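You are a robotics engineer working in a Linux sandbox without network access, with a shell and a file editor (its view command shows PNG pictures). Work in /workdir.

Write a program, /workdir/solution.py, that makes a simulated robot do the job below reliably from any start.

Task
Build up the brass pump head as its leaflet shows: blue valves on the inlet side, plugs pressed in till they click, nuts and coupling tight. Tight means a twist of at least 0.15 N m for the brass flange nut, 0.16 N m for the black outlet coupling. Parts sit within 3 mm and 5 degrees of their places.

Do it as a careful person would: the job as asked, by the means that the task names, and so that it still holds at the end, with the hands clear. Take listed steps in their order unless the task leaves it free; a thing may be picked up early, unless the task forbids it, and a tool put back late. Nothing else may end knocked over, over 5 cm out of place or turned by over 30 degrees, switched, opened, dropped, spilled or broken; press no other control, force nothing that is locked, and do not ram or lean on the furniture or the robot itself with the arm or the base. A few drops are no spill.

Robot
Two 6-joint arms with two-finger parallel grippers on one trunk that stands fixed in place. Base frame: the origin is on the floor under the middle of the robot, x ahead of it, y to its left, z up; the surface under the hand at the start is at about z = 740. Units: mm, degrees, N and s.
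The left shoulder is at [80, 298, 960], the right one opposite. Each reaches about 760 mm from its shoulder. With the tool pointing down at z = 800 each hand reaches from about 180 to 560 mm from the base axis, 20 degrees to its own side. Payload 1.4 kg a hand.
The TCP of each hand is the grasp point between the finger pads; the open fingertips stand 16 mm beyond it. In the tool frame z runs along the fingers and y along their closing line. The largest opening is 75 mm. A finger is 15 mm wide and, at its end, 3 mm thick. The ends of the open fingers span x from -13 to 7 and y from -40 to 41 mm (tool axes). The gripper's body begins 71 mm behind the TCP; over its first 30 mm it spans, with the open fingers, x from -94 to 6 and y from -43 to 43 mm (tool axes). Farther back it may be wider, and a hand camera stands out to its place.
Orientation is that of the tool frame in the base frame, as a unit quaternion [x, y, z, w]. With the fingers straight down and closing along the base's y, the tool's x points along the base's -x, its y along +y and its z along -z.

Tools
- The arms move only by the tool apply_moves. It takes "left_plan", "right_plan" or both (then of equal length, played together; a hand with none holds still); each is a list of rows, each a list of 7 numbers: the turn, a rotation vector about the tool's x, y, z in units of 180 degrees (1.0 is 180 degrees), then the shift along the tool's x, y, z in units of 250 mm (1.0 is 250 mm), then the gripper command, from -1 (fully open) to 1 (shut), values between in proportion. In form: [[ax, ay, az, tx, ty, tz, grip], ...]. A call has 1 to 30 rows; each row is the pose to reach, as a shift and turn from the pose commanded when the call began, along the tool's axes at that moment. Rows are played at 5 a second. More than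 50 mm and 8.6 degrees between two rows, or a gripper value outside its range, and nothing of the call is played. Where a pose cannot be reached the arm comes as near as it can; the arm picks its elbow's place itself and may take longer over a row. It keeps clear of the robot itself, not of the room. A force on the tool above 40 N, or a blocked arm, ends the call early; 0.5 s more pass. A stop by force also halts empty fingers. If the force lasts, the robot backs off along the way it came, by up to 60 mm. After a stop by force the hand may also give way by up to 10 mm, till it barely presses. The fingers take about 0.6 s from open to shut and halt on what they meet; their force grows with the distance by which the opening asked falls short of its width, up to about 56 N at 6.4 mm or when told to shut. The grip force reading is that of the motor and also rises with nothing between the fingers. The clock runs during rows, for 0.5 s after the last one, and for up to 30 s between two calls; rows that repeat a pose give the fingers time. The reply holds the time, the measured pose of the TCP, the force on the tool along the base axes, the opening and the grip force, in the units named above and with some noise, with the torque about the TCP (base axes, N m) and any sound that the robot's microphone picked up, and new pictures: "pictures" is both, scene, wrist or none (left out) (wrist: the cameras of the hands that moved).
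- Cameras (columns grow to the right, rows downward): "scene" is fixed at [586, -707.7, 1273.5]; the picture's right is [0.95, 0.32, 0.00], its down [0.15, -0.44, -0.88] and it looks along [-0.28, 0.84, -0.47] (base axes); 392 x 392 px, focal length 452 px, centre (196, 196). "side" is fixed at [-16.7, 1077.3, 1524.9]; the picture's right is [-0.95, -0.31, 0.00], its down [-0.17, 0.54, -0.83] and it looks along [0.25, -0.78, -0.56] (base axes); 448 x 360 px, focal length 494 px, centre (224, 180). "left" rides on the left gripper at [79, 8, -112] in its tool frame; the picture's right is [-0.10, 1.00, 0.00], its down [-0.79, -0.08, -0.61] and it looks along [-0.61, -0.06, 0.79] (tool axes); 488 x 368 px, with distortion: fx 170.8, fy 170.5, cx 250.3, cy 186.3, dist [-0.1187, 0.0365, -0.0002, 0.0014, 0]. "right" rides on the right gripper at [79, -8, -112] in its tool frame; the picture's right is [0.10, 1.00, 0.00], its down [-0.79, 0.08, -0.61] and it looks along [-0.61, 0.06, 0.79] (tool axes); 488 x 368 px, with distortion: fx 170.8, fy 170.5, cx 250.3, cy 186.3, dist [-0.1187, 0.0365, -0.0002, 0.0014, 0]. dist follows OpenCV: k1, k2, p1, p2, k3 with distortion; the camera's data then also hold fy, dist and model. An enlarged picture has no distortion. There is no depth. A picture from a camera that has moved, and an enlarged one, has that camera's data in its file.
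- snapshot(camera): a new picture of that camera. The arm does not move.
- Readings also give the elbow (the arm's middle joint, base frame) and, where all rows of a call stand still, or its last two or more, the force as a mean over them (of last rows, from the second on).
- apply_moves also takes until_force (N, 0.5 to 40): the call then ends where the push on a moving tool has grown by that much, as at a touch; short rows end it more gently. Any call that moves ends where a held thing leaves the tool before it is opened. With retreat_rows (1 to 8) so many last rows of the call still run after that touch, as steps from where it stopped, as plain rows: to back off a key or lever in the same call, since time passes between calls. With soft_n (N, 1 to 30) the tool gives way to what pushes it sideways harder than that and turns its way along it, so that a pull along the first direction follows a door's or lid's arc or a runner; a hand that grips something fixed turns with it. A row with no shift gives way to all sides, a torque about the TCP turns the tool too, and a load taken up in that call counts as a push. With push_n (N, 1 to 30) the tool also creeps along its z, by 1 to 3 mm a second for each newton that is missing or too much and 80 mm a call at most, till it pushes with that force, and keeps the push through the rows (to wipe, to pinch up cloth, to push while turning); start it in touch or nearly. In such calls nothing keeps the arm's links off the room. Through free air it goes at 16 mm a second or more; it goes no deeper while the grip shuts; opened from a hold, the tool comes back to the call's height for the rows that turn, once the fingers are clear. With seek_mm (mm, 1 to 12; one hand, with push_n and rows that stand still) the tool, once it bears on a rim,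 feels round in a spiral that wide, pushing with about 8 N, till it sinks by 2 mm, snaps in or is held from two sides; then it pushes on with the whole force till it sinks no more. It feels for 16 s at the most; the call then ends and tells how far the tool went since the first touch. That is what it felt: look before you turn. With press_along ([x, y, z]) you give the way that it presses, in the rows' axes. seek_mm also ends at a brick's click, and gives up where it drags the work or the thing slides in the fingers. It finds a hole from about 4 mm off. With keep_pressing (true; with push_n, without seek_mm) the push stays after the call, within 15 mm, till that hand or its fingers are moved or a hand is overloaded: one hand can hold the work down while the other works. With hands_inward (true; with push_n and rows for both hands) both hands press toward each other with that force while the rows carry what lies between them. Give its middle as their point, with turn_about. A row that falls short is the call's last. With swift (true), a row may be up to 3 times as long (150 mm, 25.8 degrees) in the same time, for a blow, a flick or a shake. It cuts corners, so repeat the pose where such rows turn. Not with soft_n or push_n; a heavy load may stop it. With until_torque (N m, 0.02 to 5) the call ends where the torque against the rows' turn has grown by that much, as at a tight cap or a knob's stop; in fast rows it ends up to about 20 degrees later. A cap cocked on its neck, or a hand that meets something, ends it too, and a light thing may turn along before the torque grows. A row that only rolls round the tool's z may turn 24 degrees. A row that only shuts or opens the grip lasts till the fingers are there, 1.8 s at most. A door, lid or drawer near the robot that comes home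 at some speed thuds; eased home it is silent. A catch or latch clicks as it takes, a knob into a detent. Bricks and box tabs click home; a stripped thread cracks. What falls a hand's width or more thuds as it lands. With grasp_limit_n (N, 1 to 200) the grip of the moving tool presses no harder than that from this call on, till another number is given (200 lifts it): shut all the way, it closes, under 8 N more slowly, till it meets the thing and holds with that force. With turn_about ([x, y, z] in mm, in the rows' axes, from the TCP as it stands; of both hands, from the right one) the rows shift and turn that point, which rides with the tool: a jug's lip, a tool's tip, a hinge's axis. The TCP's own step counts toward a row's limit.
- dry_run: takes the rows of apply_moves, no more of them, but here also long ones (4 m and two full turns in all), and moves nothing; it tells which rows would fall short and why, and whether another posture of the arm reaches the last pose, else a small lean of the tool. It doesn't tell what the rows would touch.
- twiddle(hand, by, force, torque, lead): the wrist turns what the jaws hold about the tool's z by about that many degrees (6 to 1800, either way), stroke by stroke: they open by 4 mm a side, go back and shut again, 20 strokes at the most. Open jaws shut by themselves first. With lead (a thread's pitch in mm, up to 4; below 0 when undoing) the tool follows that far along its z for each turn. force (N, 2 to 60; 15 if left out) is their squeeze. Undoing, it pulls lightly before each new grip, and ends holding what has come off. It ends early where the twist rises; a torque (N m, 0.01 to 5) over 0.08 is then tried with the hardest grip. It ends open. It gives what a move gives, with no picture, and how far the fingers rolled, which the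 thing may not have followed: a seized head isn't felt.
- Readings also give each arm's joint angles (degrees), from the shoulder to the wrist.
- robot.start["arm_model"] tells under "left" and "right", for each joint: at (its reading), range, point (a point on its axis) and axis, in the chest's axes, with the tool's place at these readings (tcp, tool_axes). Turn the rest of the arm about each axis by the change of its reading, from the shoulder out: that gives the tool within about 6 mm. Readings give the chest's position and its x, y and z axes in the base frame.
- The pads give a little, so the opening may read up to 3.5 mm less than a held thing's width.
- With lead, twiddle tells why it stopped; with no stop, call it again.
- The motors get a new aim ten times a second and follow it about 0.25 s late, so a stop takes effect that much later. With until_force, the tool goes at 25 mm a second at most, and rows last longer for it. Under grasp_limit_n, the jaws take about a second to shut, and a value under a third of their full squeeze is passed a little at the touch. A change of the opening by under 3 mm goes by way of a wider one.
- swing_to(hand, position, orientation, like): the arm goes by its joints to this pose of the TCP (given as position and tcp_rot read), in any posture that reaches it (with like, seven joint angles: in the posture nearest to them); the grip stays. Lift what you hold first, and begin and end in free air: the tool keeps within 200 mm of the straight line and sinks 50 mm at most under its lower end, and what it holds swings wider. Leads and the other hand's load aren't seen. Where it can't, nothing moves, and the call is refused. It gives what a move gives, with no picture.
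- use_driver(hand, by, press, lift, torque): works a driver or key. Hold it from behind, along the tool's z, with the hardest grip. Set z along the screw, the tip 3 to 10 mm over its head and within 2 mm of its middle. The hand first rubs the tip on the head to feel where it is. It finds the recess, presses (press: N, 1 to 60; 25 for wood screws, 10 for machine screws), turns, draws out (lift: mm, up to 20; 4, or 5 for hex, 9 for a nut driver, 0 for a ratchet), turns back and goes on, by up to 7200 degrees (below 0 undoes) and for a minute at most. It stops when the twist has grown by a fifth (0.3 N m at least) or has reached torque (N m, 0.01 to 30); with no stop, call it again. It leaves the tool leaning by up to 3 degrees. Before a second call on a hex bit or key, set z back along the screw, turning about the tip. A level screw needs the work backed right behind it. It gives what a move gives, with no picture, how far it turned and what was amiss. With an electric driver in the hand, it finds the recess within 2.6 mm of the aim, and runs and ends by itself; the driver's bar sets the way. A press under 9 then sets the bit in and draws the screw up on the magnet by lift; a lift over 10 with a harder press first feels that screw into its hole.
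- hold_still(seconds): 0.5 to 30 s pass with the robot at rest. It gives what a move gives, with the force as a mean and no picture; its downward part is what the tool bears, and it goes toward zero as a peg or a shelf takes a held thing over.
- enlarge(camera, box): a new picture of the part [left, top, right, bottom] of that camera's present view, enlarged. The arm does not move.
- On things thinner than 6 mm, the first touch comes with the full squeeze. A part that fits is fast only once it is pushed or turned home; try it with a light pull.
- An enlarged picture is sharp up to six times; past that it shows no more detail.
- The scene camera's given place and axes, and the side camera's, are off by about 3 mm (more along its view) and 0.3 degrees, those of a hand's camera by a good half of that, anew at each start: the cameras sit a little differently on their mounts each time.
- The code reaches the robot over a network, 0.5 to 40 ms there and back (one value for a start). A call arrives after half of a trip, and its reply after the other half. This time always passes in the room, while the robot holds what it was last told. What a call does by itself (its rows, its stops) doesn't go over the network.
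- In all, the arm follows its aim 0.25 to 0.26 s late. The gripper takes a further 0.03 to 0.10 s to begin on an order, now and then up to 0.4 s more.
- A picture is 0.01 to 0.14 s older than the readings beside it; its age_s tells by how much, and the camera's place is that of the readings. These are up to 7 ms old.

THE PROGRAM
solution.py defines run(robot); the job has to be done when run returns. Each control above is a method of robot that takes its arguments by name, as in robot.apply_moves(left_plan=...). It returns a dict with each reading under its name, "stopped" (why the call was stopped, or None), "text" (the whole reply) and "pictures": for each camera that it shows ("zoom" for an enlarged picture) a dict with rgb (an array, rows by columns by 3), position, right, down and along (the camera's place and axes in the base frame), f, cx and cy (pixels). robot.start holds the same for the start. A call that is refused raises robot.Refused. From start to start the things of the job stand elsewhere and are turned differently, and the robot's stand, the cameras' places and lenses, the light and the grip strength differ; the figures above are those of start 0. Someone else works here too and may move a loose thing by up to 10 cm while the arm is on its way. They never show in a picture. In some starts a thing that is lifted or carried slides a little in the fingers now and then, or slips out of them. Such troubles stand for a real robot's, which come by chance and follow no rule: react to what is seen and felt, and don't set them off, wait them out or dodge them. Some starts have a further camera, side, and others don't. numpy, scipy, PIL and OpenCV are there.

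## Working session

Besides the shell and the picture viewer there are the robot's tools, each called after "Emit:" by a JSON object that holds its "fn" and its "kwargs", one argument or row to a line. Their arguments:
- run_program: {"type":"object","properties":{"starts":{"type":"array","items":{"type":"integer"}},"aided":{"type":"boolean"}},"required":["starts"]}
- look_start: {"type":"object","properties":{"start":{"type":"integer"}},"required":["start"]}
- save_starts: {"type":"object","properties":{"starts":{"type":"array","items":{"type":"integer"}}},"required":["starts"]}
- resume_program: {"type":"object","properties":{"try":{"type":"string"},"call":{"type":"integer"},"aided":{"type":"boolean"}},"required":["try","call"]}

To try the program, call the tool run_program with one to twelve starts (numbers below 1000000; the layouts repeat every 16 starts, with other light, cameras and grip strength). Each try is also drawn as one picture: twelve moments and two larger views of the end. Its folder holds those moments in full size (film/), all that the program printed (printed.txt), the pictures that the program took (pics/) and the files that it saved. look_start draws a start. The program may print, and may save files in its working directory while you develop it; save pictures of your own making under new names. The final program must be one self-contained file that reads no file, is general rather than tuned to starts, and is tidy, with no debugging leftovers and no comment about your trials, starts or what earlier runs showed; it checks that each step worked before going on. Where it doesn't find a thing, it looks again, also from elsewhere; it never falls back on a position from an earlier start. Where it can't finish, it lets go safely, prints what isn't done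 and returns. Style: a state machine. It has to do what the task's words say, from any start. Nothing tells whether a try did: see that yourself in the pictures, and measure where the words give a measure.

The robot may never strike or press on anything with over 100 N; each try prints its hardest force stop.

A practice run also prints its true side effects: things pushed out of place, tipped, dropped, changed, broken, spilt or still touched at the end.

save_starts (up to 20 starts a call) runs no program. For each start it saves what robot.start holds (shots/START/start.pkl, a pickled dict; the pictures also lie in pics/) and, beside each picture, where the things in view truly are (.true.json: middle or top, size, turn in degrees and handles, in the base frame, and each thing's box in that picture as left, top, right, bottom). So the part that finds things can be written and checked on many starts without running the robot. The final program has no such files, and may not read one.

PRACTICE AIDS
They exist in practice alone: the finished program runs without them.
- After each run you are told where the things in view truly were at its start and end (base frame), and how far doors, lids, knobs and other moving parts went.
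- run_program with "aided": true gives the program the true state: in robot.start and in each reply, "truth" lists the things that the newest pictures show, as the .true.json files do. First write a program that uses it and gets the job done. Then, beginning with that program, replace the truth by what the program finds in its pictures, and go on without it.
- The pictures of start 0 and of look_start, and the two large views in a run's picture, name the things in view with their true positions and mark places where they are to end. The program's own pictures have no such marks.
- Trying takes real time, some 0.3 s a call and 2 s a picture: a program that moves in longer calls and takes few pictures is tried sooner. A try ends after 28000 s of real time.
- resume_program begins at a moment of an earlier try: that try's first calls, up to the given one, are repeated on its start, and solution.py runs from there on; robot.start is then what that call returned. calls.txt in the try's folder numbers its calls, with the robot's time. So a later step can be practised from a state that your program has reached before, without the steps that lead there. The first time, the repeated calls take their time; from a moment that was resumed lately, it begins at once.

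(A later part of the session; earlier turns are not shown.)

```bash
cd /workdir && cat src/g_bench.py src/f_parts.py
```

```text
# ----------------------------------------------------------------------------------------------
# The bench: the head as built so far, the loose parts, and a map of where the mat is clear
# ----------------------------------------------------------------------------------------------

CELL = 2.0
LIKELY = 0.56    # the score from which a part is believed in


def level_grid(xs, ys, z):
    return np.stack(np.meshgrid(xs, ys, z), -1)[:, :, 0]


GRID = level_grid(np.arange(-400, 400, CELL), np.arange(-500, 500, CELL), 0.0)


def morph(mask, operation, radius):
    disc = cv2.getStructuringElement(cv2.MORPH_ELLIPSE, (2 * round(radius / CELL) + 1,) * 2)
    return cv2.morphologyEx(mask.astype(np.uint8), operation, disc) > 0


def signed_distance(mask):
    outside, inside = (cv2.distanceTransform(m.astype(np.uint8), cv2.DIST_L2, 5) for m in (~mask, mask))
    return CELL * np.clip(outside - inside, -500, 500)


def find_head(robot, camera):
    """The head's pose from the brass that a camera sees; None if it doesn't show there."""
    lens = robot.snapshot(camera=camera)["pictures"][camera]
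    tint = mat_hue(hues(lens["rgb"]))
    view = View(robot.enlarge(camera=camera, box=[0, 0, *lens["rgb"].shape[1::-1]])["pictures"]["zoom"], tint)
    cells = level_grid(np.arange(200, 800, 4.0), np.arange(-500, 500, 4.0), MAT_Z + 40)
    row, column, shown = view.index(view.pixels(view.pose.inv @ cells))
    brass = cv2.GaussianBlur(view.stuff[row, column, BRASS] * shown, (0, 0), 12, borderType=cv2.BORDER_CONSTANT)
    for _ in range(3):
        peak = cells.reshape(-1, 3)[brass.argmax()]
        brass[norm(cells - peak, axis=2) < 120] = 0
        frame = picture_box(lens, camera_pose(lens).inv @ ball(peak, 190))
        if frame is None:
            continue
        view = View(robot.enlarge(camera=camera, box=frame)["pictures"]["zoom"], tint)
        guesses = (Pose(peak - 40 * Z) @ spin(Z, yaw * DEG) for yaw in range(0, 360, 40))
        fit = max((fit_shape(view, HEAD, *view.expect(guess, spread([20, 20, 0.1], [0.05, 0.05, 15])))
                   for guess in guesses), key=lambda f: f.support)
        if fit.support > 0.62:
            head = view.pose @ fit.pose
            return Pose([*head.p[:2], MAT_Z]) @ spin(Z, head.yaw)
    return None


class Bench:
    def __init__(self, head):
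        self.head, self.built, self.parts, self.failed_grips = head, HEAD, [], []
        self.clear = (head @ GRID)[..., 0] < STAND_FRONT + 20
        self.bare = np.zeros_like(self.clear)
        self.to_low = self.to_tall = signed_distance(self.bare)

    def seat(self, kind, place):
        return self.head @ Pose([*place, kind.seat])

    def build_up(self, fitted):
        added = [solid.moved(np.r_[place, kind.seat]) for kind, place in fitted for solid in kind.shape.solids]
        self.built = Shape(HEAD.solids + added)

    def things(self, but=None):
        return [(STAND, Pose()), (self.built, self.head)] + [(p.kind.shape, p.pose) for p in self.parts if p is not but]

    def sight(self, arm, view):
        """Calibrates the arm on the head as its picture shows it; tells whether that worked."""
        if view is None:
            return False
        fit = fit_shape(view, self.built, *view.expect(self.head, spread(0.05, 0.02)))
        if fit.support < 0.52 or fit.count < 150:
            return False
        arm.learn(view, fit, self.head)
        return True

    def gauge(self, arm, part):
        """Calibrates the arm on a loose part, which rests on the mat even if it has been moved."""
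        arm.settle()
        view, doubt = self.close_view(arm, part.middle, 45), part.doubt(8, 15)
        fit = view and fit_shape(view, part.kind.shape, *view.expect(part.pose, doubt))
        note("  gauge", fit and fit.support, fit and (view.pose @ fit.pose).p - part.pose.p)
        if fit and fit.support > 0.6:
            arm.learn(view, fit, part.pose, doubt)
            note("  gauged", (view.pose @ fit.pose).p - part.pose.p)

    def close_view(self, arm, point, radius):
        """An enlarged picture round a point, without what the robot's own stand hides."""
        view = arm.look(ball(point, radius), 60)
        if view is not None:
            ahead = [(x, point[1] + y, 857) for x in (STAND_FRONT - 60, STAND_FRONT) for y in range(-200, 201, 20)]
            ahead = view.pose.inv @ np.array(ahead)
            ahead = ahead[unit(ahead)[:, 2] > 0.2]
            if len(ahead) > 2:
                view.hide(ahead, 0.0)
        return view

    def inspect(self, arm, point, heading, kinds, expected=False):
        """Looks closely at a point and notes the part that lies there, if any."""
        view = self.close_view(arm, point, 115 if COVERS in kinds else 42)
        part = view and identify(view, point, heading, kinds)
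        if not part or part.score < LIKELY - 0.1 * (expected and norm(part.middle - point) < 8):
            return None
        self.parts = [other for other in self.parts if norm(other.middle - part.middle) > 16] + [part]
        return part

    def _covered(self, view, things):
        """The cells that these things hide in a picture."""
        mask, eye = np.zeros(GRID.shape[:2], np.uint8), self.head.inv @ view.pose.p
        for shape, pose in things:
            for solid in shape.solids:
                corners = self.head.inv @ pose @ solid.corners
                if corners[:, 2].max() < eye[2] - 10:
                    cells = (eye + (corners - eye) * eye[2] / (eye[2] - corners[:, 2:]) - GRID[0, 0]) / CELL
                    cv2.fillConvexPoly(mask, cv2.convexHull(np.rint(cells[:, :2]).astype(np.int32)), 1)
        return morph(mask, cv2.MORPH_DILATE, 4)

    def _gone(self, view, part):
        pose = view.pose.inv @ part.pose
        points, stuff = probes(part.kind.shape, pose, 200)
        row, column, shown = view.index(view.pixels(pose @ points[(stuff != MAT) & (stuff != ANY)]))
        return (view.stuff[row, column, MAT] * shown).sum() > 0.6 * len(shown)

    def scan(self, arm, centre, radius):
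        """Brings the parts and the map up to date round a point."""
        view = self.close_view(arm, centre, radius)
        if view is None:
            return
        self.parts = [p for p in self.parts if norm(p.middle - centre) > radius or not self._gone(view, p)]
        cells = self.head @ GRID
        row, column, shown = view.index(view.pixels(view.pose.inv @ cells))
        stuff = view.stuff[row, column]
        mat = shown & (stuff[..., MAT] > 0.5)
        odd = shown & ~mat & ~self._covered(view, self.things())
        odd &= ~morph(morph(odd, cv2.MORPH_ERODE, 35), cv2.MORPH_DILATE, 39) & (stuff[..., WOOD] < 0.5)
        count, labels = cv2.connectedComponents(morph(odd, cv2.MORPH_OPEN, 4).astype(np.uint8))
        for blob in (labels == k for k in range(1, count)):
            middle, size, angle = cv2.minAreaRect(cells[blob][:, :2].astype(np.float32))
            point = view.on_level(view.pixels(view.pose.inv @ np.r_[middle, MAT_Z]), MAT_Z + 11)
            look = stuff[blob].mean(0)
            kinds = [k for k in KINDS if (k is COVERS) == (max(size) > 110) and look[list(k.stuffs)].sum() > 0.15]
            if kinds and blob.sum() > 24 and norm(point - centre) < radius:
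                self.inspect(arm, point, (angle + 90 * (size[0] > size[1])) * DEG, kinds)
        self.clear &= ~morph(shown & (stuff[..., WOOD] > 0.5), cv2.MORPH_OPEN, 2)
        self.clear |= mat | self._covered(view, self.things()[1:])
        self.bare |= mat
        self._chart()

    def _chart(self):
        """Whatever isn't clear is taken for low clutter, or for a tall, sloping thing where it is wide."""
        tall = morph(morph(~self.clear, cv2.MORPH_OPEN, 35), cv2.MORPH_DILATE, 16) & ~self.clear
        self.to_tall = signed_distance(morph(tall, cv2.MORPH_CLOSE, 25))
        self.to_low = signed_distance(morph(~self.clear, cv2.MORPH_OPEN, 2))

    def clutter(self, points):
        """How far the low and the tall clutter are from points, seen from above."""
        at = np.rint((self.head.inv @ points - GRID[0, 0])[..., 1::-1] / CELL).astype(int)
        at = tuple(np.moveaxis(np.clip(at, 0, np.array(GRID.shape[:2]) - 1), -1, 0))
        return self.to_low[at], self.to_tall[at]

    def gaps(self, centres, radii, but=None):
        """How far each ball of a stack of clouds is from known things, from clutter and from the mat."""
        known = np.min([shape.gaps(pose.inv @ centres, radii) for shape, pose in self.things(but)], 0)
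        height = centres[..., 2] - MAT_Z
        low, tall = self.clutter(centres)
        clutter = np.minimum(np.maximum(low, height - 14), np.maximum(0.85 * tall + 0.53 * height, height - 170))
        return known, np.minimum(clutter - radii, FAR), height - radii

    def room(self, points, but=None):
        """How far points are from anything on the mat, seen from above."""
        low, tall = self.clutter(points)
        level = (points * (X + Y) + (MAT_Z + 8) * Z).reshape(-1, 1, 3)
        known = np.min([shape.gaps(pose.inv @ level, np.array([FAR])) for shape, pose in self.things(but)[1:]], 0) + FAR
        return np.minimum(np.minimum(low, tall - 30), known.reshape(low.shape))

    def free_spots(self, radius):
        """Points of the mat with nothing within this radius."""
        bare = morph(morph(self.bare, cv2.MORPH_CLOSE, 4), cv2.MORPH_ERODE, radius)
        spots = self.head @ GRID[::12, ::12][bare[::12, ::12]]
        return spots[(self.room(spots) > radius) & (spots[:, 0] > STAND_FRONT + 80)]
# ----------------------------------------------------------------------------------------------
# The parts, the leaflet's steps, and telling one part from another
# ----------------------------------------------------------------------------------------------


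@dataclass(eq=False)
class Kind:
    name: str
    shape: Shape
    stuffs: tuple    # what it mostly looks like
    width: float     # between the pads
    tip: float       # the fingertips stay this far above its base
    sides: int       # from how many directions it can be gripped
    rim: float       # height of its base over the mat where it meets the head,
    entered: float   # where it is safely in,
    seat: float      # and where it is home
    places: list
    weight: float = 0.0
    twist: float = 0.0    # N m at which it is tight, if it is screwed on
    pitch: float = 0.0

    @property
    def widest(self):
        return np.ptp(self.shape.corners[:, 0])

    @property
    def toppling(self):
        """The tilt from which the part falls over rather than back on its base."""
        corners = self.shape.corners
        return math.atan2(corners[corners[:, 2] < 1, 0].max(), 0.6 * self.shape.height)

    def load(self, held):
        """Balls round the part where the hand holds it."""
        radius = math.hypot(self.widest, self.shape.height) / 2
        reach = Y * max(self.shape.corners[:, 1].max() - radius, 0)
        return ball_row(held @ (self.shape.middle - reach), held @ (self.shape.middle + reach),
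                        1 + round(2 * reach[1] / radius), radius)


ROUND = 24
BLUE_VALVES = Kind("blue valve", BLUE_VALVE, (BLUE,), 14, 17, ROUND, 56, 43, 34, PORTS[:3])
RED_VALVES = Kind("red valve", RED_VALVE, (RED,), 14, 17, ROUND, 56, 43, 34, PORTS[3:])
PLUGS = Kind("plug", PLUG, (STEEL,), 28, 11.5, ROUND, 56, 52, 48, PORTS, 0.6)
COVERS = Kind("cover", COVER, (STEEL, PLATE), 30, 0, 2, 88.5, 74, 68, [(-ROW_X, 0), (ROW_X, 0)], 3.3)
NUTS = Kind("nut", NUT, (BRASS,), 19, 4.5, 6, 88.5, 83.5, 76, STUDS, 0.2, 0.15, 1.25)
JETTERS = Kind("jetter", JETTER, (BRASS,), 16, 16, ROUND, 75.3, 66, 58, [OUTLET])
COUPLINGS = Kind("coupling", COUPLING, (STEEL,), 36, 12, ROUND, 75.3, 67.5, 61.5, [OUTLET], 0.5, 0.16, 1.5)
KINDS = [BLUE_VALVES, RED_VALVES, PLUGS, COVERS, NUTS, JETTERS, COUPLINGS]    # in the leaflet's order


@dataclass(eq=False)
class Part:
    kind: Kind
    pose: Pose
    score: float = 1.0

    @property
    def middle(self):
        return self.pose @ self.kind.shape.middle

    @property
    def upright(self):
        return self.pose.up[2] > 0.95

    @property
    def lying(self):
        return abs(self.pose.up[2]) < 0.5 and self.kind is not COVERS

    @property
    def heading(self):
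        axis = self.pose.up if self.lying else self.pose.R[:, 0]
        return math.atan2(axis[1], axis[0])

    def doubt(self, shift, angle):
        """Covariance of a part at rest whose place is unsure by shift and whose heading by angle."""
        pivot = Pose(self.middle) @ spin(Z, self.heading)
        if self.kind is COVERS:
            return spread_about(self.pose, pivot, [shift, shift, 1.5], [0.7, 0.7 + self.pose.tilt / (4 * DEG), angle])
        if self.lying:
            return spread_about(self.pose, pivot, [shift, shift, 1], [10, 4, angle])
        return spread([shift, shift, 0.3], [0.1, 0.1, angle if self.kind is NUTS else 1])


def resting_parts(kind, point, heading):
    """The ways in which a part may rest at a point, each with a handicap for being less usual."""
    if kind is COVERS:
        for height, axis, tilt in ((16, X, 0), (4, X, 0), (12, Y, -30), (12, Y, 30), (13, X, -5), (13, X, 5)):
            place = Pose([*point[:2], MAT_Z + height]) @ spin(Z, heading) @ spin(axis, tilt * DEG)
            yield Part(kind, place @ Pose(-kind.shape.middle)), 0.005 * (tilt != 0)
        return
    for yaw, tilt, handicap in [(0, 0, 0), (0, 180, 0.05)] + [(yaw, 90, 0.04) for yaw in range(0, 360, 60)]:
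        pose = Pose(point) @ spin(Z, yaw * DEG) @ spin(Y, tilt * DEG) @ Pose(-kind.shape.middle)
        yield Part(kind, pose.shifted(Z * (MAT_Z - (pose @ kind.shape.corners)[:, 2].min()))), handicap


def match(view, part, shift, angle):
    """The part moved onto its picture and scored by colours and edges, and how unlikely that move is."""
    shape, prior, covariance = part.kind.shape, view.pose.inv @ part.pose, part.doubt(shift, angle)
    fit = fit_edges(view, shape, fit_colours(view, shape, prior, covariance, 5, 80)[0], prior, covariance)
    colours = colour_scores(view, fit.pose, np.zeros((1, 6)), *probes(shape, fit.pose))[0]
    score = (colours + fit.support) / 2 * (fit.count >= 40)
    return Part(part.kind, view.pose @ fit.pose, score), surprise(prior, covariance, fit.pose)


def identify(view, point, heading, kinds):
    """The part that best explains what a picture shows at a point."""
    rated = []
    for kind in kinds:
        for guess, handicap in resting_parts(kind, point, heading):
            part, unlikely = match(view, guess, 6, 5 if kind is COVERS else 25)
            rated.append((part.score - handicap - 0.008 * unlikely * (kind is COVERS), part))
    return max(rated, key=lambda pair: pair[0])[1]
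```

```bash
cd /workdir && ./py tools/raw.py 040_start206 330 386 && ./py tools/raw.py 040_start206 330 386 r206 8 230
```

```text
197 197
332 486.3s at [437.  37.] w 195 375_zoom.png cam [406. -19. 978.]
334 491.5s at [399.  29.] w 362 377_zoom.png cam [ 224.  166. 1065.]
335 491.9s at [264. 117.] w 579 378_zoom.png cam [ 224.  166. 1065.]
337 494.4s at [415.  -2.] w 481 380_zoom.png cam [ 379.  189. 1041.]
338 494.9s at [535. 121.] w 565 381_zoom.png cam [ 380.  189. 1041.]
339 495.1s at [505. 190.] w 177 382_zoom.png cam [ 380.  189. 1041.]
341 498.2s at [432.  78.] w 381 384_zoom.png cam [ 365.  309. 1039.]
342 498.6s at [532. 292.] w 568 385_zoom.png cam [ 365.  309. 1039.]
343 498.8s at [505. 187.] w 188 386_zoom.png cam [ 365.  309. 1039.]
344 499.8s at [467. 437.] w 223 387_zoom.png cam [ 365.  309. 1039.]
346 503.1s at [402.  -1.] w 420 389_zoom.png cam [ 204.  310. 1065.]
347 503.7s at [264. 298.] w 576 390_zoom.png cam [ 204.  310. 1065.]
348 503.8s at [376. 437.] w 190 391_zoom.png cam [ 204.  310. 1065.]
349 505.0s at [247. 464.] w 195 392_zoom.png cam [ 204.  310. 1065.]
350 505.9s at [331. 467.] w 195 394_zoom.png cam [ 204.  310. 1065.]
354 515.5s at [400.  -6.] w 423 398_zoom.png cam [ 222. -105. 1065.]
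355 516.0s at [260. -41.] w 578 399_zoom.png cam [ 222. -105. 1065.]
357 518.5s at [426.  39.] w 444 401_zoom.png cam [ 382. -139. 1039.]
358 519.0s at [536. -53.] w 570 402_zoom.png cam [ 382. -139. 1039.]
360 521.3s at [432. -14.] w 432 404_zoom.png cam [ 364. -262. 1038.]
361 521.8s at [ 530. -226.] w 565 405_zoom.png cam [ 364. -262. 1038.]
362 521.9s at [ 450. -329.] w 142 406_zoom.png cam [ 364. -262. 1038.]
363 523.1s at [ 436. -262.] w 130 407_zoom.png cam [ 364. -262. 1038.]
365 527.0s at [416.  31.] w 362 409_zoom.png cam [ 206. -256. 1065.]
366 527.3s at [ 259. -226.] w 565 410_zoom.png cam [ 206. -257. 1065.]
367 527.5s at [ 188. -321.] w 136 411_zoom.png cam [ 206. -256. 1065.]
368 528.8s at [ 406. -264.] w 180 412_zoom.png cam [ 206. -256. 1065.]
370 532.7s at [402.  -8.] w 477 415_zoom.png cam [ 193.  -76. 1069.]
371 533.0s at [217. -10.] w 579 416_zoom.png cam [ 193.  -76. 1070.]
373 535.6s at [419.  20.] w 427 418_zoom.png cam [ 351. -118. 1040.]
374 536.0s at [498. -20.] w 575 419_zoom.png cam [ 351. -118. 1040.]
376 538.1s at [394.   7.] w 503 421_zoom.png cam [ 384. -231. 1052.]
377 538.5s at [ 496. -195.] w 563 422_zoom.png cam [ 384. -231. 1052.]
378 538.6s at [ 434. -327.] w 148 423_zoom.png cam [ 384. -231. 1052.]
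379 540.0s at [ 650. -281.] w 198 424_zoom.png cam [ 384. -231. 1052.]
380 541.1s at [ 417. -260.] w 150 425_zoom.png cam [ 384. -231. 1052.]
382 545.7s at [422.  31.] w 347 427_zoom.png cam [ 175. -231. 1064.]
383 546.1s at [ 227. -187.] w 572 428_zoom.png cam [ 175. -231. 1064.]
384 546.3s at [ 195. -320.] w 149 429_zoom.png cam [ 175. -231. 1064.]
385 547.4s at [ 404. -261.] w 193 430_zoom.png cam [ 175. -231. 1064.]
197 197
```

View /workdir/view/r206.png

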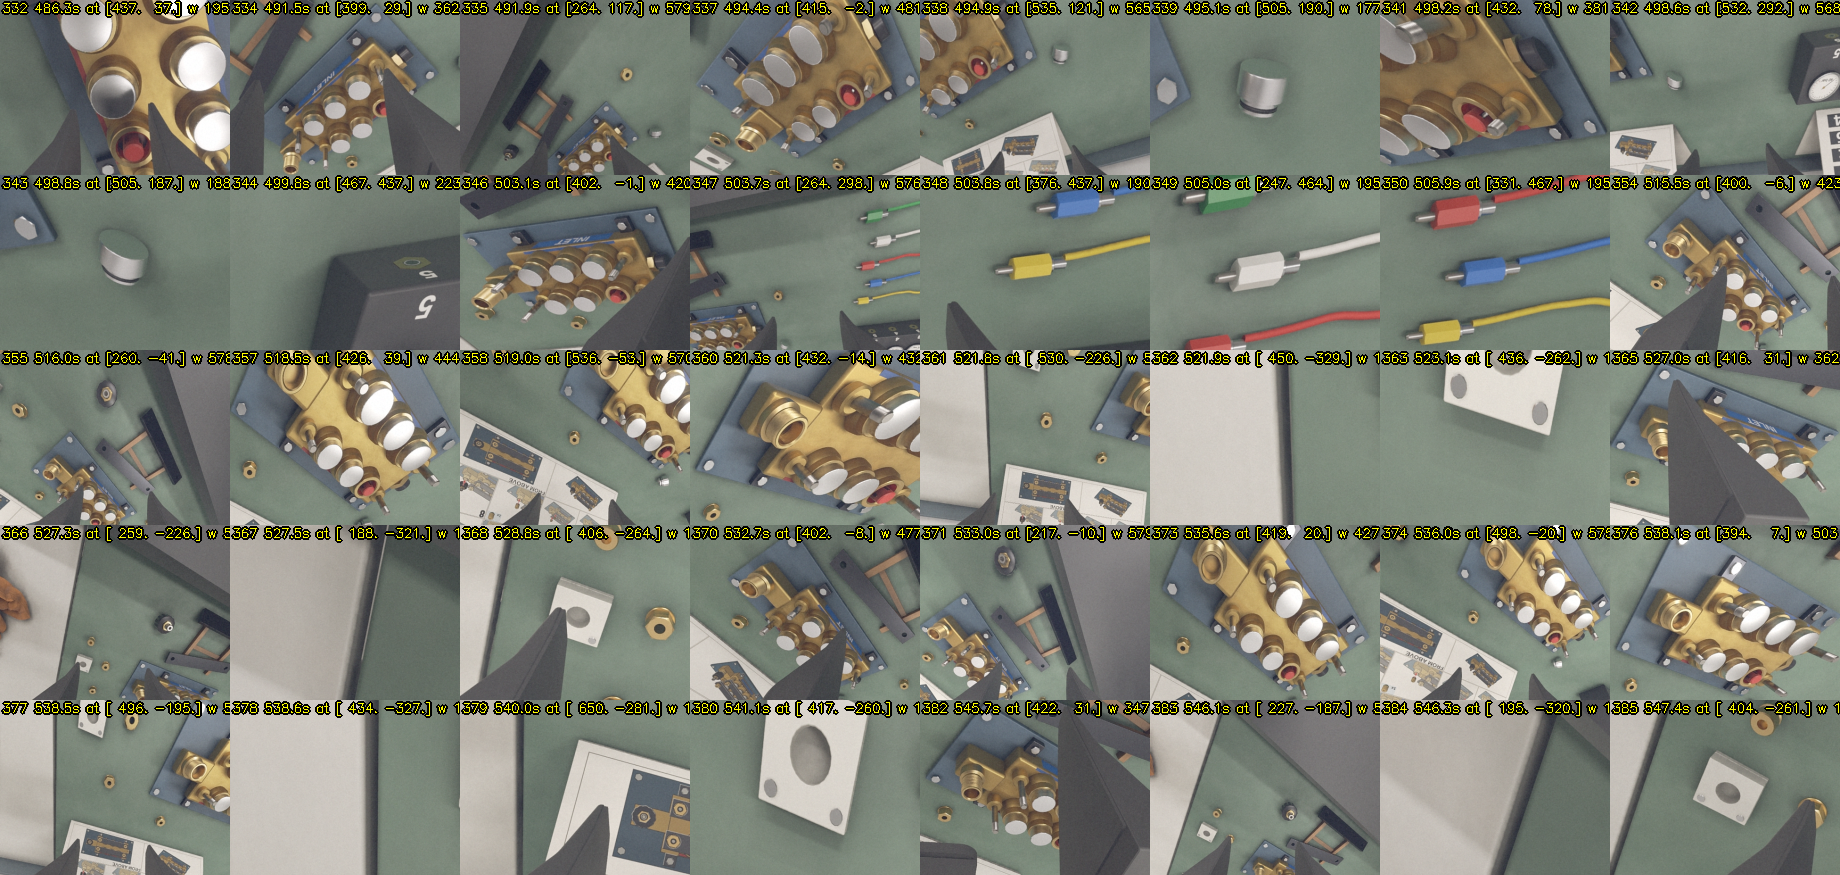

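```bash
cd /workdir && cat src/z_main.py
```

```text
# ----------------------------------------------------------------------------------------------
# The job as a state machine: each state's method does its work and names the next state
# ----------------------------------------------------------------------------------------------

SURVEY_POINTS = np.array([(x, side * y, 0) for side in (-1, 1)
                          for x, y in ((-140, 90), (130, 90), (130, 265), (-140, 265))])    # round the head
PECKS = np.r_[np.zeros((2, 3)), 1.6 * ring(4), 2.8 * ring(6, 0.3)]    # where a part is tried round its hole
WRIST_FRICTION = 0.38    # N m that are added to a twist, to be sure of it
SNUG = 0.6               # mm over its cover at which a nut waits for the other one, lest the cover tilt
MOST_TRIES = 12          # for one part


class State(Enum):
    FIND_HEAD = auto()
    SURVEY = auto()
    SEARCH = auto()
    CHOOSE = auto()
    APPROACH = auto()
    HOOK = auto()
    RAKE = auto()
    DRAG = auto()
    GRASP = auto()
    SET_DOWN = auto()
    CARRY = auto()
    ALIGN = auto()
    INSERT = auto()
    RELEASE = auto()
    CHECK = auto()
    PUSH = auto()
    ENGAGE = auto()
    SCREW = auto()
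    REGRIP = auto()
    TIGHTEN = auto()
    RECOVER = auto()
    FINISH = auto()


@dataclass
class Step:
    """One place on the head, and how the work on it has gone so far."""
    kind: Kind
    place: tuple
    pose: Pose = None    # of the part, once it has been offered to its place
    left_at: Pose = None    # of the tool, when it let go
    felt_home: bool = False
    tight: int = 0    # how often it has borne its twist
    tries: int = 0
    mishaps: int = 0
    surveys: int = 0
    pushes: int = 0
    strokes: int = 0
    turns: float = 0.0


class Job:
    def __init__(self, robot):
        self.robot = robot
        self.arms = [Arm(robot, "left"), Arm(robot, "right")]
        self.steps = [Step(kind, place) for kind in KINDS for place in kind.places]
        self.done = []
        self.bench = self.plan = self.held = self.last_seen = None
        self.approaches = self.pecks = 0

    @property
    def step(self):
        return self.steps[0]

    @property
    def kind(self):
        return self.step.kind

    @property
    def seat(self):
        return self.bench.seat(self.kind, self.step.place)

    @property
    def rim(self):
        return self.seat.shifted((self.kind.rim - self.kind.seat) * Z)

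    @property
    def span(self):
        """From the middle of the part to the holes by which it goes on."""
        return STUD_Y * (self.kind is COVERS)

    @property
    def height(self):
        """Of the held part's base over the mat, at its higher end."""
        return (self.arm.tool @ self.held @ np.outer([-self.span, self.span], Y))[:, 2].max() - MAT_Z

    @property
    def proud(self):
        """How far the part on its place stands over its seat."""
        return self.step.pose.p[2] - self.seat.p[2]

    @property
    def home(self):
        """Whether the part on its place is right down; a screwed one has to be tight at the end of its thread."""
        kind, step = self.kind, self.step
        if not kind.twist:
            return self.proud < 1.8 or step.felt_home
        thread_left = min(self.proud, kind.entered - kind.seat - step.turns * kind.pitch)
        return step.tight and thread_left < 0.7 * min(step.tight, 3)

    @property
    def gripping(self):
        return self.arm.opening == 0 and self.kind.width - 4.5 < self.arm.width < self.kind.widest + 2

    def use(self, arm):
        if arm is not self.arm:
            self.take_posture(self.arm.rest)
            arm.anchor()
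        self.arm = arm

    def open_to(self, opening):
        if abs(self.arm.width - opening) > 3:
            self.arm.grip(opening)

    def take_posture(self, goal):
        """Travels with the part that is held, or clear of the one that was left on its place."""
        load = NO_LOAD if self.held is None else self.kind.load(self.held)
        left = [Part(step.kind, step.pose) for step in self.steps[:1] if step.pose is not None and self.held is None]
        travel(self.bench, self.arm, goal, load, left)

    def go_to(self, tool):
        self.take_posture(self.arm.calibration.joints(tool))

    def hover(self):
        """Brings the hand that the plan names over its part, opened as planned."""
        self.use(self.plan.arm)
        self.open_to(self.plan.opening)
        off = self.arm.tool.twist_to(self.plan.hover)
        if norm(off[:3]) > 5 or norm(off[3:]) > 5 * DEG:
            self.go_to(self.plan.hover)

    def rise(self, height):
        self.arm.glide(self.arm.tool.shifted(height * Z))

    def shut(self, limit=200):
        self.arm.grip(0, limit)
        if not self.gripping:
            raise Mishap(f"the fingers didn't close on the {self.kind.name}")

    def let_go(self):
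        self.arm.grip(min(self.arm.width + 11, OPEN))
        self.held = None
        self.rise(35)

    def best_lookout(self, point):
        return min(self.arms, key=lambda arm: lookout(self.bench, arm, point)[0])

    def look_down(self, arm, point):
        self.use(arm)
        arm.opening = OPEN
        self.take_posture(lookout(self.bench, arm, point)[1])
        self.bench.sight(arm, arm.look(self.bench.head @ HEAD.corners))
        self.bench.scan(arm, point, 190)

    def seating_cost(self, arm, held):
        if abs(held.up[1]) > 0.37:
            return math.inf
        return best_seating(self.bench, arm, self.kind, held, self.step.place)[1]

    def set_down_cost(self, arm, held):
        return best_set_down(self.bench, arm, self.kind, held)[1]

    def plans(self, parts):
        """Ways to go on with one of these parts: to seat it, to set it down better, or to draw it out."""
        bench, spurned = self.bench, self.bench.failed_grips
        for part in (part for part in parts if part.upright):
            yield plan_pick(bench, self.arms, part, self.seating_cost, spurned)
        for part in parts:
            yield plan_pick(bench, self.arms, part, self.set_down_cost, spurned)
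        for part in parts:
            if self.kind is COVERS:
                yield plan_drag(bench, self.arms, part, self.seating_cost)
            else:
                yield plan_rake(bench, self.arms, part)

    def watch_part(self, also=np.zeros((0, 3))):
        """Looks how the part sits in the fingers; gives the rest of a picture that also shows these points."""
        arm, shape = self.arm, self.kind.shape
        view = arm.look(np.r_[also, arm.tool @ self.held @ (shape.corners + 14 * unit(shape.corners - shape.middle))])
        prior = arm.mount.inv @ self.held
        fit = fit_edges(view, shape, prior, prior, spread_about(self.held, PAD, 0.6, [0.5, 0.7, 0.5]))
        note("  held", fit.support, twdeg(prior.twist_to(fit.pose)).round(1))
        best = fit.support + 0.06
        for held, doubt in slides(self.kind, self.held) if fit.support < 0.7 else ():
            slid = fit_shape(view, shape, arm.mount.inv @ held, doubt)
            score = slid.support - 0.01 * max(surprise(held, doubt, arm.mount @ slid.pose) - 4, 0)
            note("    slid", slid.support, twdeg(prior.twist_to(slid.pose)).round(1), score)
            if score > best:
                fit, best = slid, score
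        if fit.support > 0.4:
            self.held = arm.mount @ fit.pose
        elif not self.gripping:
            raise Mishap(f"the {self.kind.name} has slipped")
        view.hide(arm.mount.inv @ self.held @ shape.corners, 1.5)
        return view

    def watch_work(self):
        """Looks at the held part and at the head behind it, and tells whether the head was made out."""
        return self.bench.sight(self.arm, self.watch_part(ball(self.rim.p, 60)))

    def see_in_place(self):
        """Looks for the part on its place and notes how it stands; tells whether it is there."""
        kind, step = self.kind, self.step
        if unit(self.arm.tool @ self.arm.mount.p - self.seat.p)[2] > 0.965:    # heights don't show from straight above
            return False
        view = self.arm.look(np.r_[ball(self.seat @ kind.shape.middle, 55), self.seat @ (1.1 * kind.shape.corners)])
        if view is None:
            return False
        view.screens = [(kind.shape, self.seat)]
        if not self.bench.sight(self.arm, view):
            return False
        view.screens = [(self.bench.built, self.bench.head)]
        lowest = Pose(self.seat.p) @ spin(Z, self.seat.yaw if kind is COVERS else step.pose.yaw)
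        guesses = [view.pose.inv @ lowest.shifted(rise * Z) for rise in np.arange(0, kind.rim - kind.seat + 1, 2)]
        doubt = spread([0.3, 0.3, 2], [0.3, 0.3, 15 if kind is NUTS else 0.3])
        fit = max((fit_edges(view, kind.shape, guess, guess, doubt) for guess in guesses), key=lambda fit: fit.support)
        note("  seated", fit.support, fit.count, (self.seat.inv @ view.pose @ fit.pose).p)
        higher = (view.pose @ fit.pose).p[2] - step.pose.p[2]
        if fit.support > 0.45 and (abs(higher) > 3 or not kind.pitch):    # else counted turns are more exact
            step.pose = step.pose.shifted(higher * Z)
        return fit.support > 0.45

    def count_turn(self, start):
        """Notes how far the part has been screwed on since the hand had this heading, and gives that angle."""
        end = self.plan.heading(self.arm.tool)
        turns = (start - end) / (2 * math.pi)
        self.step.turns += turns
        self.step.pose = Pose(self.seat.p + max(self.proud - turns * self.kind.pitch, 0) * Z) @ spin(Z, end)
        return start - end

    def see_from(self, tool):
        self.go_to(tool)
        return self.see_in_place()

    def find_head(self):
        """Finds the pump head in any camera, if need be after turning the arms, and parks them."""
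        for azimuth in (1, 0.3, -0.3, 1):
            cameras = sorted(self.robot.start["pictures"], key=lambda name: name in ("left", "right"))
            head = next(filter(None, (find_head(self.robot, camera) for camera in cameras)), None)
            for arm in self.arms:
                arm.follow([arm.rest * [1 if head else azimuth, 1, 1, 1, 1, 1]])
                arm.anchor()
            if head:
                self.bench = Bench(head)
                return State.SURVEY
        print("The pump head wasn't found.")
        return State.FINISH

    def survey(self):
        """Looks over the whole mat, each time from other points."""
        points = self.bench.head @ (SURVEY_POINTS + 50 * bool(self.step.surveys) * ring(1, 2.4 * self.step.surveys))
        self.step.surveys += 1
        looks = [(self.best_lookout(point), point) for point in points]
        for arm, point in sorted(looks, key=lambda look: look[0] is not self.arm):
            self.look_down(arm, point)
        return State.CHOOSE

    def search(self):
        """Looks round where the part was last."""
        point = np.r_[self.last_seen[:2], MAT_Z]
        at_hand = math.isfinite(lookout(self.bench, self.arm, point)[0])
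        self.look_down(self.arm if at_hand else self.best_lookout(point), point)
        return State.CHOOSE

    def choose(self):
        """Picks the part for the next place."""
        self.bench.build_up((step.kind, step.place) for step in self.done + self.steps[1:] if step.pose is not None)
        if self.steps and self.step.pose is not None:
            return State.ENGAGE
        if not self.steps or self.step.tries >= MOST_TRIES:
            return State.FINISH
        self.step.tries += 1
        self.approaches = self.pecks = 0
        parts = sorted((part for part in self.bench.parts if part.kind is self.kind), key=lambda part: -part.score)
        needed = sum(step.kind is self.kind and step.pose is None for step in self.steps)
        parts = sorted(parts[:needed], key=lambda part: norm(part.middle - self.seat.p))
        self.plan = next(filter(None, self.plans(parts)), None)
        if self.plan:
            return State.APPROACH
        print(f"No {self.kind.name} can be taken." if parts else f"No loose {self.kind.name} was seen.")
        return State.SURVEY if self.step.surveys < 3 else State.FINISH

    def approach(self):
        """Goes over the part, looks at it again and plans anew."""
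        plan, part, bench = self.plan, self.plan.part, self.bench
        self.last_seen = part.middle
        if self.kind is COVERS:
            self.look_down(plan.arm, part.middle)
        else:
            self.use(plan.arm)
            self.open_to(plan.opening)
            for out in (0, 25, 50, 75):
                hover = plan.hover.shifted(out * (X + 0.5 * Z))
                eye = hover @ self.arm.mount.p
                if np.isinf(STAND.cast(eye, unit(part.pose @ part.kind.shape.corners - 10 * X - eye))[0]).all():
                    break
            self.go_to(hover)
            if plan.track is not None or math.pi - hover.tilt > FLATTEST - DEG:
                bench.gauge(self.arm, part)
            bench.scan(self.arm, part.middle, 100)
        bench.parts = [other for other in bench.parts if other is not part]
        alike = [kind for kind in KINDS if kind.stuffs == self.kind.stuffs]
        part = bench.inspect(self.arm, part.middle, part.heading, alike, expected=True)
        self.plan = next(filter(None, self.plans([part] if part and part.kind is self.kind else [])), None)
        if not self.plan:
            raise Mishap(f"the {self.kind.name} doesn't lie as it did")
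        self.approaches += 1
        changed = self.plan.arm is not self.arm or norm(plan.tool.twist_to(self.plan.tool)[3:]) > 35 * DEG
        if changed and self.approaches < 3:
            return State.APPROACH
        if self.plan.track is None:
            return State.GRASP
        return State.HOOK if self.kind is COVERS else State.RAKE

    def hook(self):
        """Sets the fingertips into a cover's hole, after a close look and a first descent that shows the miss."""
        self.hover()
        part = self.plan.part
        view = self.bench.close_view(self.arm, part.middle, 115)
        seen = view and identify(view, part.middle, part.heading, [COVERS])
        if seen and seen.score > LIKELY - 0.05:
            part.pose = seen.pose
            self.plan = plan_drag(self.bench, self.arms, part, self.seating_cost) or self.plan
            self.hover()
        arm, tool = self.arm, self.plan.tool
        for lowest in (4, -3):
            descent = np.array([20 * way_off(tool) + 8 * Z, 9 * Z, lowest * Z])
            arm.follow(arm.calibration.joints(tool.shifted(descent)), 0.12, rest=1)
            note("  landed", arm.tool @ HEEL - self.plan.tool @ HEEL)
            tool = tool.shifted((self.plan.tool @ HEEL - arm.tool @ HEEL) * (X + Y))
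        return State.DRAG

    def rake(self):
        """Lays the fingertips over a part that is too far off."""
        self.hover()
        arm, tool = self.arm, self.plan.tool
        arm.glide(tool.shifted(6 * Z), 0.15, rest=1)
        trim(arm, Pose(HEEL), Pose(tool @ HEEL), 0, 1.5)
        sink(arm, HEEL, 14)
        return State.DRAG

    def drag(self):
        """Draws the part along with the tips of the shut fingers, to where it can be taken."""
        arm, plan = self.arm, self.plan
        note("  hooked", arm.tool @ HEEL - plan.tool @ HEEL)
        peek(self.robot, plan.tool @ HEEL, 60)
        self.bench.parts.remove(plan.part)
        track = np.linspace(plan.track[:-1], plan.track[1:], 2, endpoint=False, axis=1).reshape(-1, 3)
        arm.play(bearing_along(arm, arm.tool.shifted(track - 2 * Z), HEEL, 2 + 1.2 * self.kind.weight))
        note("  dragged", arm.tool @ HEEL - plan.tool @ HEEL, plan.track[-1], np.degrees(arm.lead), arm.force)
        peek(self.robot, self.last_seen + plan.track[-1] / 2, 160)
        arm.glide(arm.tool.shifted(HOVER * way_off(arm.tool)))
        self.last_seen = plan.part.middle + 0.7 * plan.track[-1]
        return State.SEARCH

    def grasp(self):
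        """Takes the part and lifts it."""
        arm, plan = self.plan.arm, self.plan
        self.bench.failed_grips.append(plan.tool)
        self.hover()
        arm.glide(plan.tool, 0.15, rest=1)
        note("  down", arm.tool.p - plan.tool.p)
        if self.kind is COVERS and bite(plan.part, arm.tool) < 1.5:
            arm.glide(plan.hover)
            raise Mishap("the fingers don't get down beside the cover")
        self.bench.parts.remove(plan.part)
        self.shut()
        note("  width", arm.width)
        self.bench.failed_grips.pop()
        held = arm.tool.inv @ plan.part.pose
        self.held = held.shifted(-Y * (held @ self.kind.shape.middle)[1])
        arm.weight = self.kind.weight
        arm.glide(plan.hover)
        self.watch_part()
        return State.CARRY if plan.part.upright else State.SET_DOWN

    def set_down(self):
        """Puts the part on a free spot of the mat, to take it anew."""
        arm = self.arm
        tool, cost = best_set_down(self.bench, arm, self.kind, self.held)
        if not math.isfinite(cost):
            raise Mishap(f"there is no room to put the {self.kind.name} down")
        note("  spot", tool.p, cost, "lean", 180 - tool.tilt / DEG, "tilt", (tool @ self.held).tilt / DEG)
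        self.go_to(tool.shifted(HOVER * Z))
        arm.glide(tool.shifted(4 * Z), 0.15)
        sink(arm, PAD.p, arm.tool.p[2] - tool.p[2] + 4)
        note("  set", arm.tool.p - tool.p)
        self.last_seen = arm.tool @ self.held @ self.kind.shape.middle
        self.let_go()
        return State.SEARCH

    def carry(self):
        """Brings the part over its place."""
        if not math.isfinite(self.seating_cost(self.arm, self.held)):
            return State.SET_DOWN
        tool = best_seating(self.bench, self.arm, self.kind, self.held, self.step.place)[0]
        self.go_to(tool.shifted((self.kind.rim - self.kind.seat + 30) * Z))
        self.watch_work()
        self.arm.heard = ""
        return State.ALIGN

    def align(self):
        """Lowers the part, upright, to just over the rim, and looks closely."""
        yaw = (self.arm.tool @ self.held).yaw
        self.step.pose = Pose(self.rim.p) @ spin(Z, yaw - wrap(yaw - self.seat.yaw, math.pi) * bool(self.span))
        self.arm.glide(self.step.pose.shifted((6 + self.span / 30) * Z) @ self.held.inv, 0.15, rest=1)
        if not self.watch_work():
            raise Mishap(f"the head doesn't show behind the {self.kind.name}")
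        return State.INSERT

    def insert(self):
        """Lets the part sink in lightly; if it doesn't go in, it is lifted for another try.

        A close fit is found by swaying. A plug is aimed at the top of its valve, and pressed till it clicks.
        """
        arm, kind = self.arm, self.kind
        goal = self.rim.shifted(PECKS[self.pecks] + 6 * (kind is PLUGS) * Z)
        if trim(arm, self.held, goal, self.span, 0.8):
            sink(arm, self.held.p, MAT_Z + self.height - goal.p[2] + 11)
            outward = unit((goal.p - arm.chain.foot) * (X + Y))
            for way in [outward, np.cross(Z, outward)] * (kind in (PLUGS, COUPLINGS)):
                if self.height > kind.rim - 3.3:
                    sway(arm, self.held.p, way)
        note("  peck", self.pecks, (arm.tool @ self.held).p - self.rim.p, np.degrees((arm.tool @ self.held).up[:2]),
             self.span * wrap((arm.tool @ self.held).yaw - self.rim.yaw, math.pi), self.height - kind.rim)
        centred = norm(((arm.tool @ self.held).p - self.rim.p)[:2]) < 6
        if centred and kind.entered + 3 < self.height < kind.rim - 3.3:
            arm.glide(arm.tool.shifted((kind.entered - 1.5 - self.height) * Z), 0.1, rest=1)
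            note("  in", self.height - kind.entered)
        if centred and self.height < min(kind.entered + 4, kind.rim - 3.3):
            self.step.pose = self.step.pose.shifted((kind.entered - kind.rim) * Z)
            if kind is not PLUGS or press(arm, self.held.p, 19):
                return State.RELEASE
        self.pecks += 1
        if self.pecks == len(PECKS):
            raise Mishap(f"the {kind.name} doesn't go in")
        self.rise(kind.rim + 16 - self.height)
        return State.ALIGN

    def release(self):
        """Lets go of the part in its place; a cover is nudged till it has sunk."""
        arm = self.arm
        if self.kind is COVERS:
            arm.grip(self.kind.width + 6)
            self.held, self.step.left_at = None, arm.tool
            sway = np.outer([13, -13, 13, 0], arm.tool.R[:, 1] * (X + Y))
            arm.follow(arm.calibration.joints(arm.tool.shifted(sway)), 0.15)
        self.let_go()
        return State.CHECK

    def check(self):
        """Looks whether the part is where it belongs."""
        kind, step = self.kind, self.step
        if not (self.see_in_place() or any(map(self.see_from, vantages(self.bench, self.arm, kind, step.place)))):
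            step.pose, self.last_seen = None, self.seat.p
            raise Mishap(f"the {kind.name} isn't in its place")
        if not self.home:
            return State.ENGAGE if kind.twist else State.PUSH
        self.done.append(self.steps.pop(0))
        return State.CHOOSE

    def push(self):
        """Presses on a part that stands proud, with the shut fingers."""
        arm = self.arm
        self.step.pushes += 1
        if self.step.pushes > 6:
            return State.FINISH
        if self.step.left_at is not None and self.step.pushes % 3:
            self.open_to(self.kind.width + 13)
            self.go_to(self.step.left_at.shifted(30 * Z))
            arm.glide(self.step.left_at, 0.15, rest=1)
            return State.RELEASE
        arm.grip(0)
        arm.heard = ""
        arm.glide(arm.tool.shifted(self.step.pose.p + (self.kind.shape.height + 5) * Z - arm.tool @ (TIP * Z)), 0.15)
        sink(arm, TIP * Z, 8 + self.proud)
        press(arm, TIP * Z, 22 if self.kind is PLUGS else 7)
        self.step.felt_home = (arm.tool @ (TIP * Z))[2] < self.seat.p[2] + self.kind.shape.height + 1.5
        note("  felt", (arm.tool @ (TIP * Z))[2] - self.seat.p[2] - self.kind.shape.height, 180 - arm.tool.tilt / DEG)
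        self.rise(35)
        arm.grip(OPEN / 2)
        return State.CHECK

    def engage(self):
        """Puts the open fingers round the part that is to be screwed on."""
        self.plan = plan_strokes(self.bench, self.arms, self.kind, self.step.place)
        if not self.plan:
            raise Mishap(f"there is no room to turn the {self.kind.name}")
        note("  strokes", self.plan.arm.side, np.degrees([self.plan.lean, self.plan.first, self.plan.last]), self.plan.cost)
        self.use(self.plan.arm)
        self.open_to(self.kind.widest + 16)
        heading = self.plan.start(self.step.pose)
        self.go_to(self.plan.tool(self.step.pose, heading).shifted(30 * Z))
        self.see_in_place()
        self.arm.glide(self.plan.tool(self.step.pose, heading), 0.15, rest=1)
        return State.SCREW

    def screw(self):
        """Makes one stroke, with a grip that slips before the thread is harmed."""
        arm, step, strokes = self.arm, self.step, self.plan
        step.strokes += 1
        if step.strokes > 100 or step.turns > 16 or step.tight > 5:
            return State.FINISH
        off = arm.tool.p - strokes.tool(step.pose, strokes.heading(arm.tool)).p
        if norm(off[:2]) > 10:
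            raise Mishap(f"the fingers aren't round the {self.kind.name}")
        if off[2] > 2.5:
            sink(arm, PAD.p, off[2])
        self.shut(30)
        start = strokes.heading(arm.tool)
        note("  start", (arm.tool.p - strokes.tool(step.pose, start).p).round(1), arm.width)
        waits = any(other.kind is NUTS and other.place[0] == step.place[0] and other.pose is None
                    for other in self.steps)
        to_go = 2 * math.pi * (self.proud - SNUG * waits) / self.kind.pitch
        resisted = to_go < 10 * DEG or stroke(arm, step.pose.p, min(start - strokes.last, to_go), self.kind.pitch)
        arrived = self.count_turn(start) > to_go - 10 * DEG
        note("  stroke", step.strokes, resisted, step.turns * 360, (arm.tool.p - strokes.tool(step.pose, step.pose.yaw).p).round(1), arm.width, arm.torque)
        if waits and arrived:
            self.let_go()
            self.steps.insert(1, self.steps.pop(0))
            return State.CHOOSE
        return State.TIGHTEN if resisted or arrived else State.REGRIP

    def regrip(self):
        """Opens and swings back for the next stroke, with a look at the part's height now and then."""
        arm, step, strokes = self.arm, self.step, self.plan
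        arm.grip(self.kind.widest + 16)
        headings = np.linspace(strokes.heading(arm.tool), strokes.start(step.pose), 20)
        arm.follow(arm.calibration.joints(strokes.tool(step.pose, headings)), 0.95)
        if step.strokes % 5 == 0:
            self.see_in_place()
        return State.SCREW

    def tighten(self):
        """Draws the part tight; if it turns freely after all, the strokes go on."""
        arm = self.arm
        self.shut()
        start = self.plan.heading(arm.tool)
        tight = wrench(arm, self.step.pose.p, start - self.plan.last, self.kind.twist + WRIST_FRICTION)
        arm.play([arm.q + BALANCE])
        self.count_turn(start)
        note("  tight", tight, self.step.turns * 360, self.proud)
        if not tight:
            return State.REGRIP
        self.step.tight += 1
        self.let_go()
        return State.CHECK

    def recover(self):
        """Gets the hand clear after a mishap, and finds out how things stand."""
        if not self.steps or self.bench is None or self.step.mishaps >= 2 * MOST_TRIES:
            return State.FINISH
        self.step.mishaps += 1
        holding = self.arm.opening == 0 and self.arm.width > 3
        if self.held is not None and holding:
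            self.step.pose = None
            self.rise(30)
            return State.SET_DOWN
        if self.held is not None:
            self.held, self.last_seen = None, self.arm.tool.p
        if holding:
            self.let_go()
        else:
            self.rise(30)
        if self.step.pose is not None:
            self.arm.grip(OPEN / 2)
            return State.CHECK
        return State.SURVEY if self.last_seen is None else State.SEARCH

    def finish(self):
        """Lets go of whatever is held where it rests, parks the arm and reports."""
        for kind in KINDS:
            missing = sum(step.kind is kind for step in self.steps)
            if missing:
                print(f"Not done: {missing} x {kind.name}")
        if not self.steps:
            print("The pump head is built up.")
        if self.held is not None:
            sink(self.arm, PAD.p, self.height)
        if self.bench is not None:
            self.let_go()
            self.take_posture(self.arm.rest)
        return None


def run(robot):
    job, state = Job(robot), State.FIND_HEAD
    while state is not None:
        try:
            state = getattr(job, state.name.lower())()
        except (Mishap, robot.Refused, ValueError) as trouble:
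            print(f"{state.name}: {trouble}")
            state = None if state is State.FINISH else State.RECOVER
```

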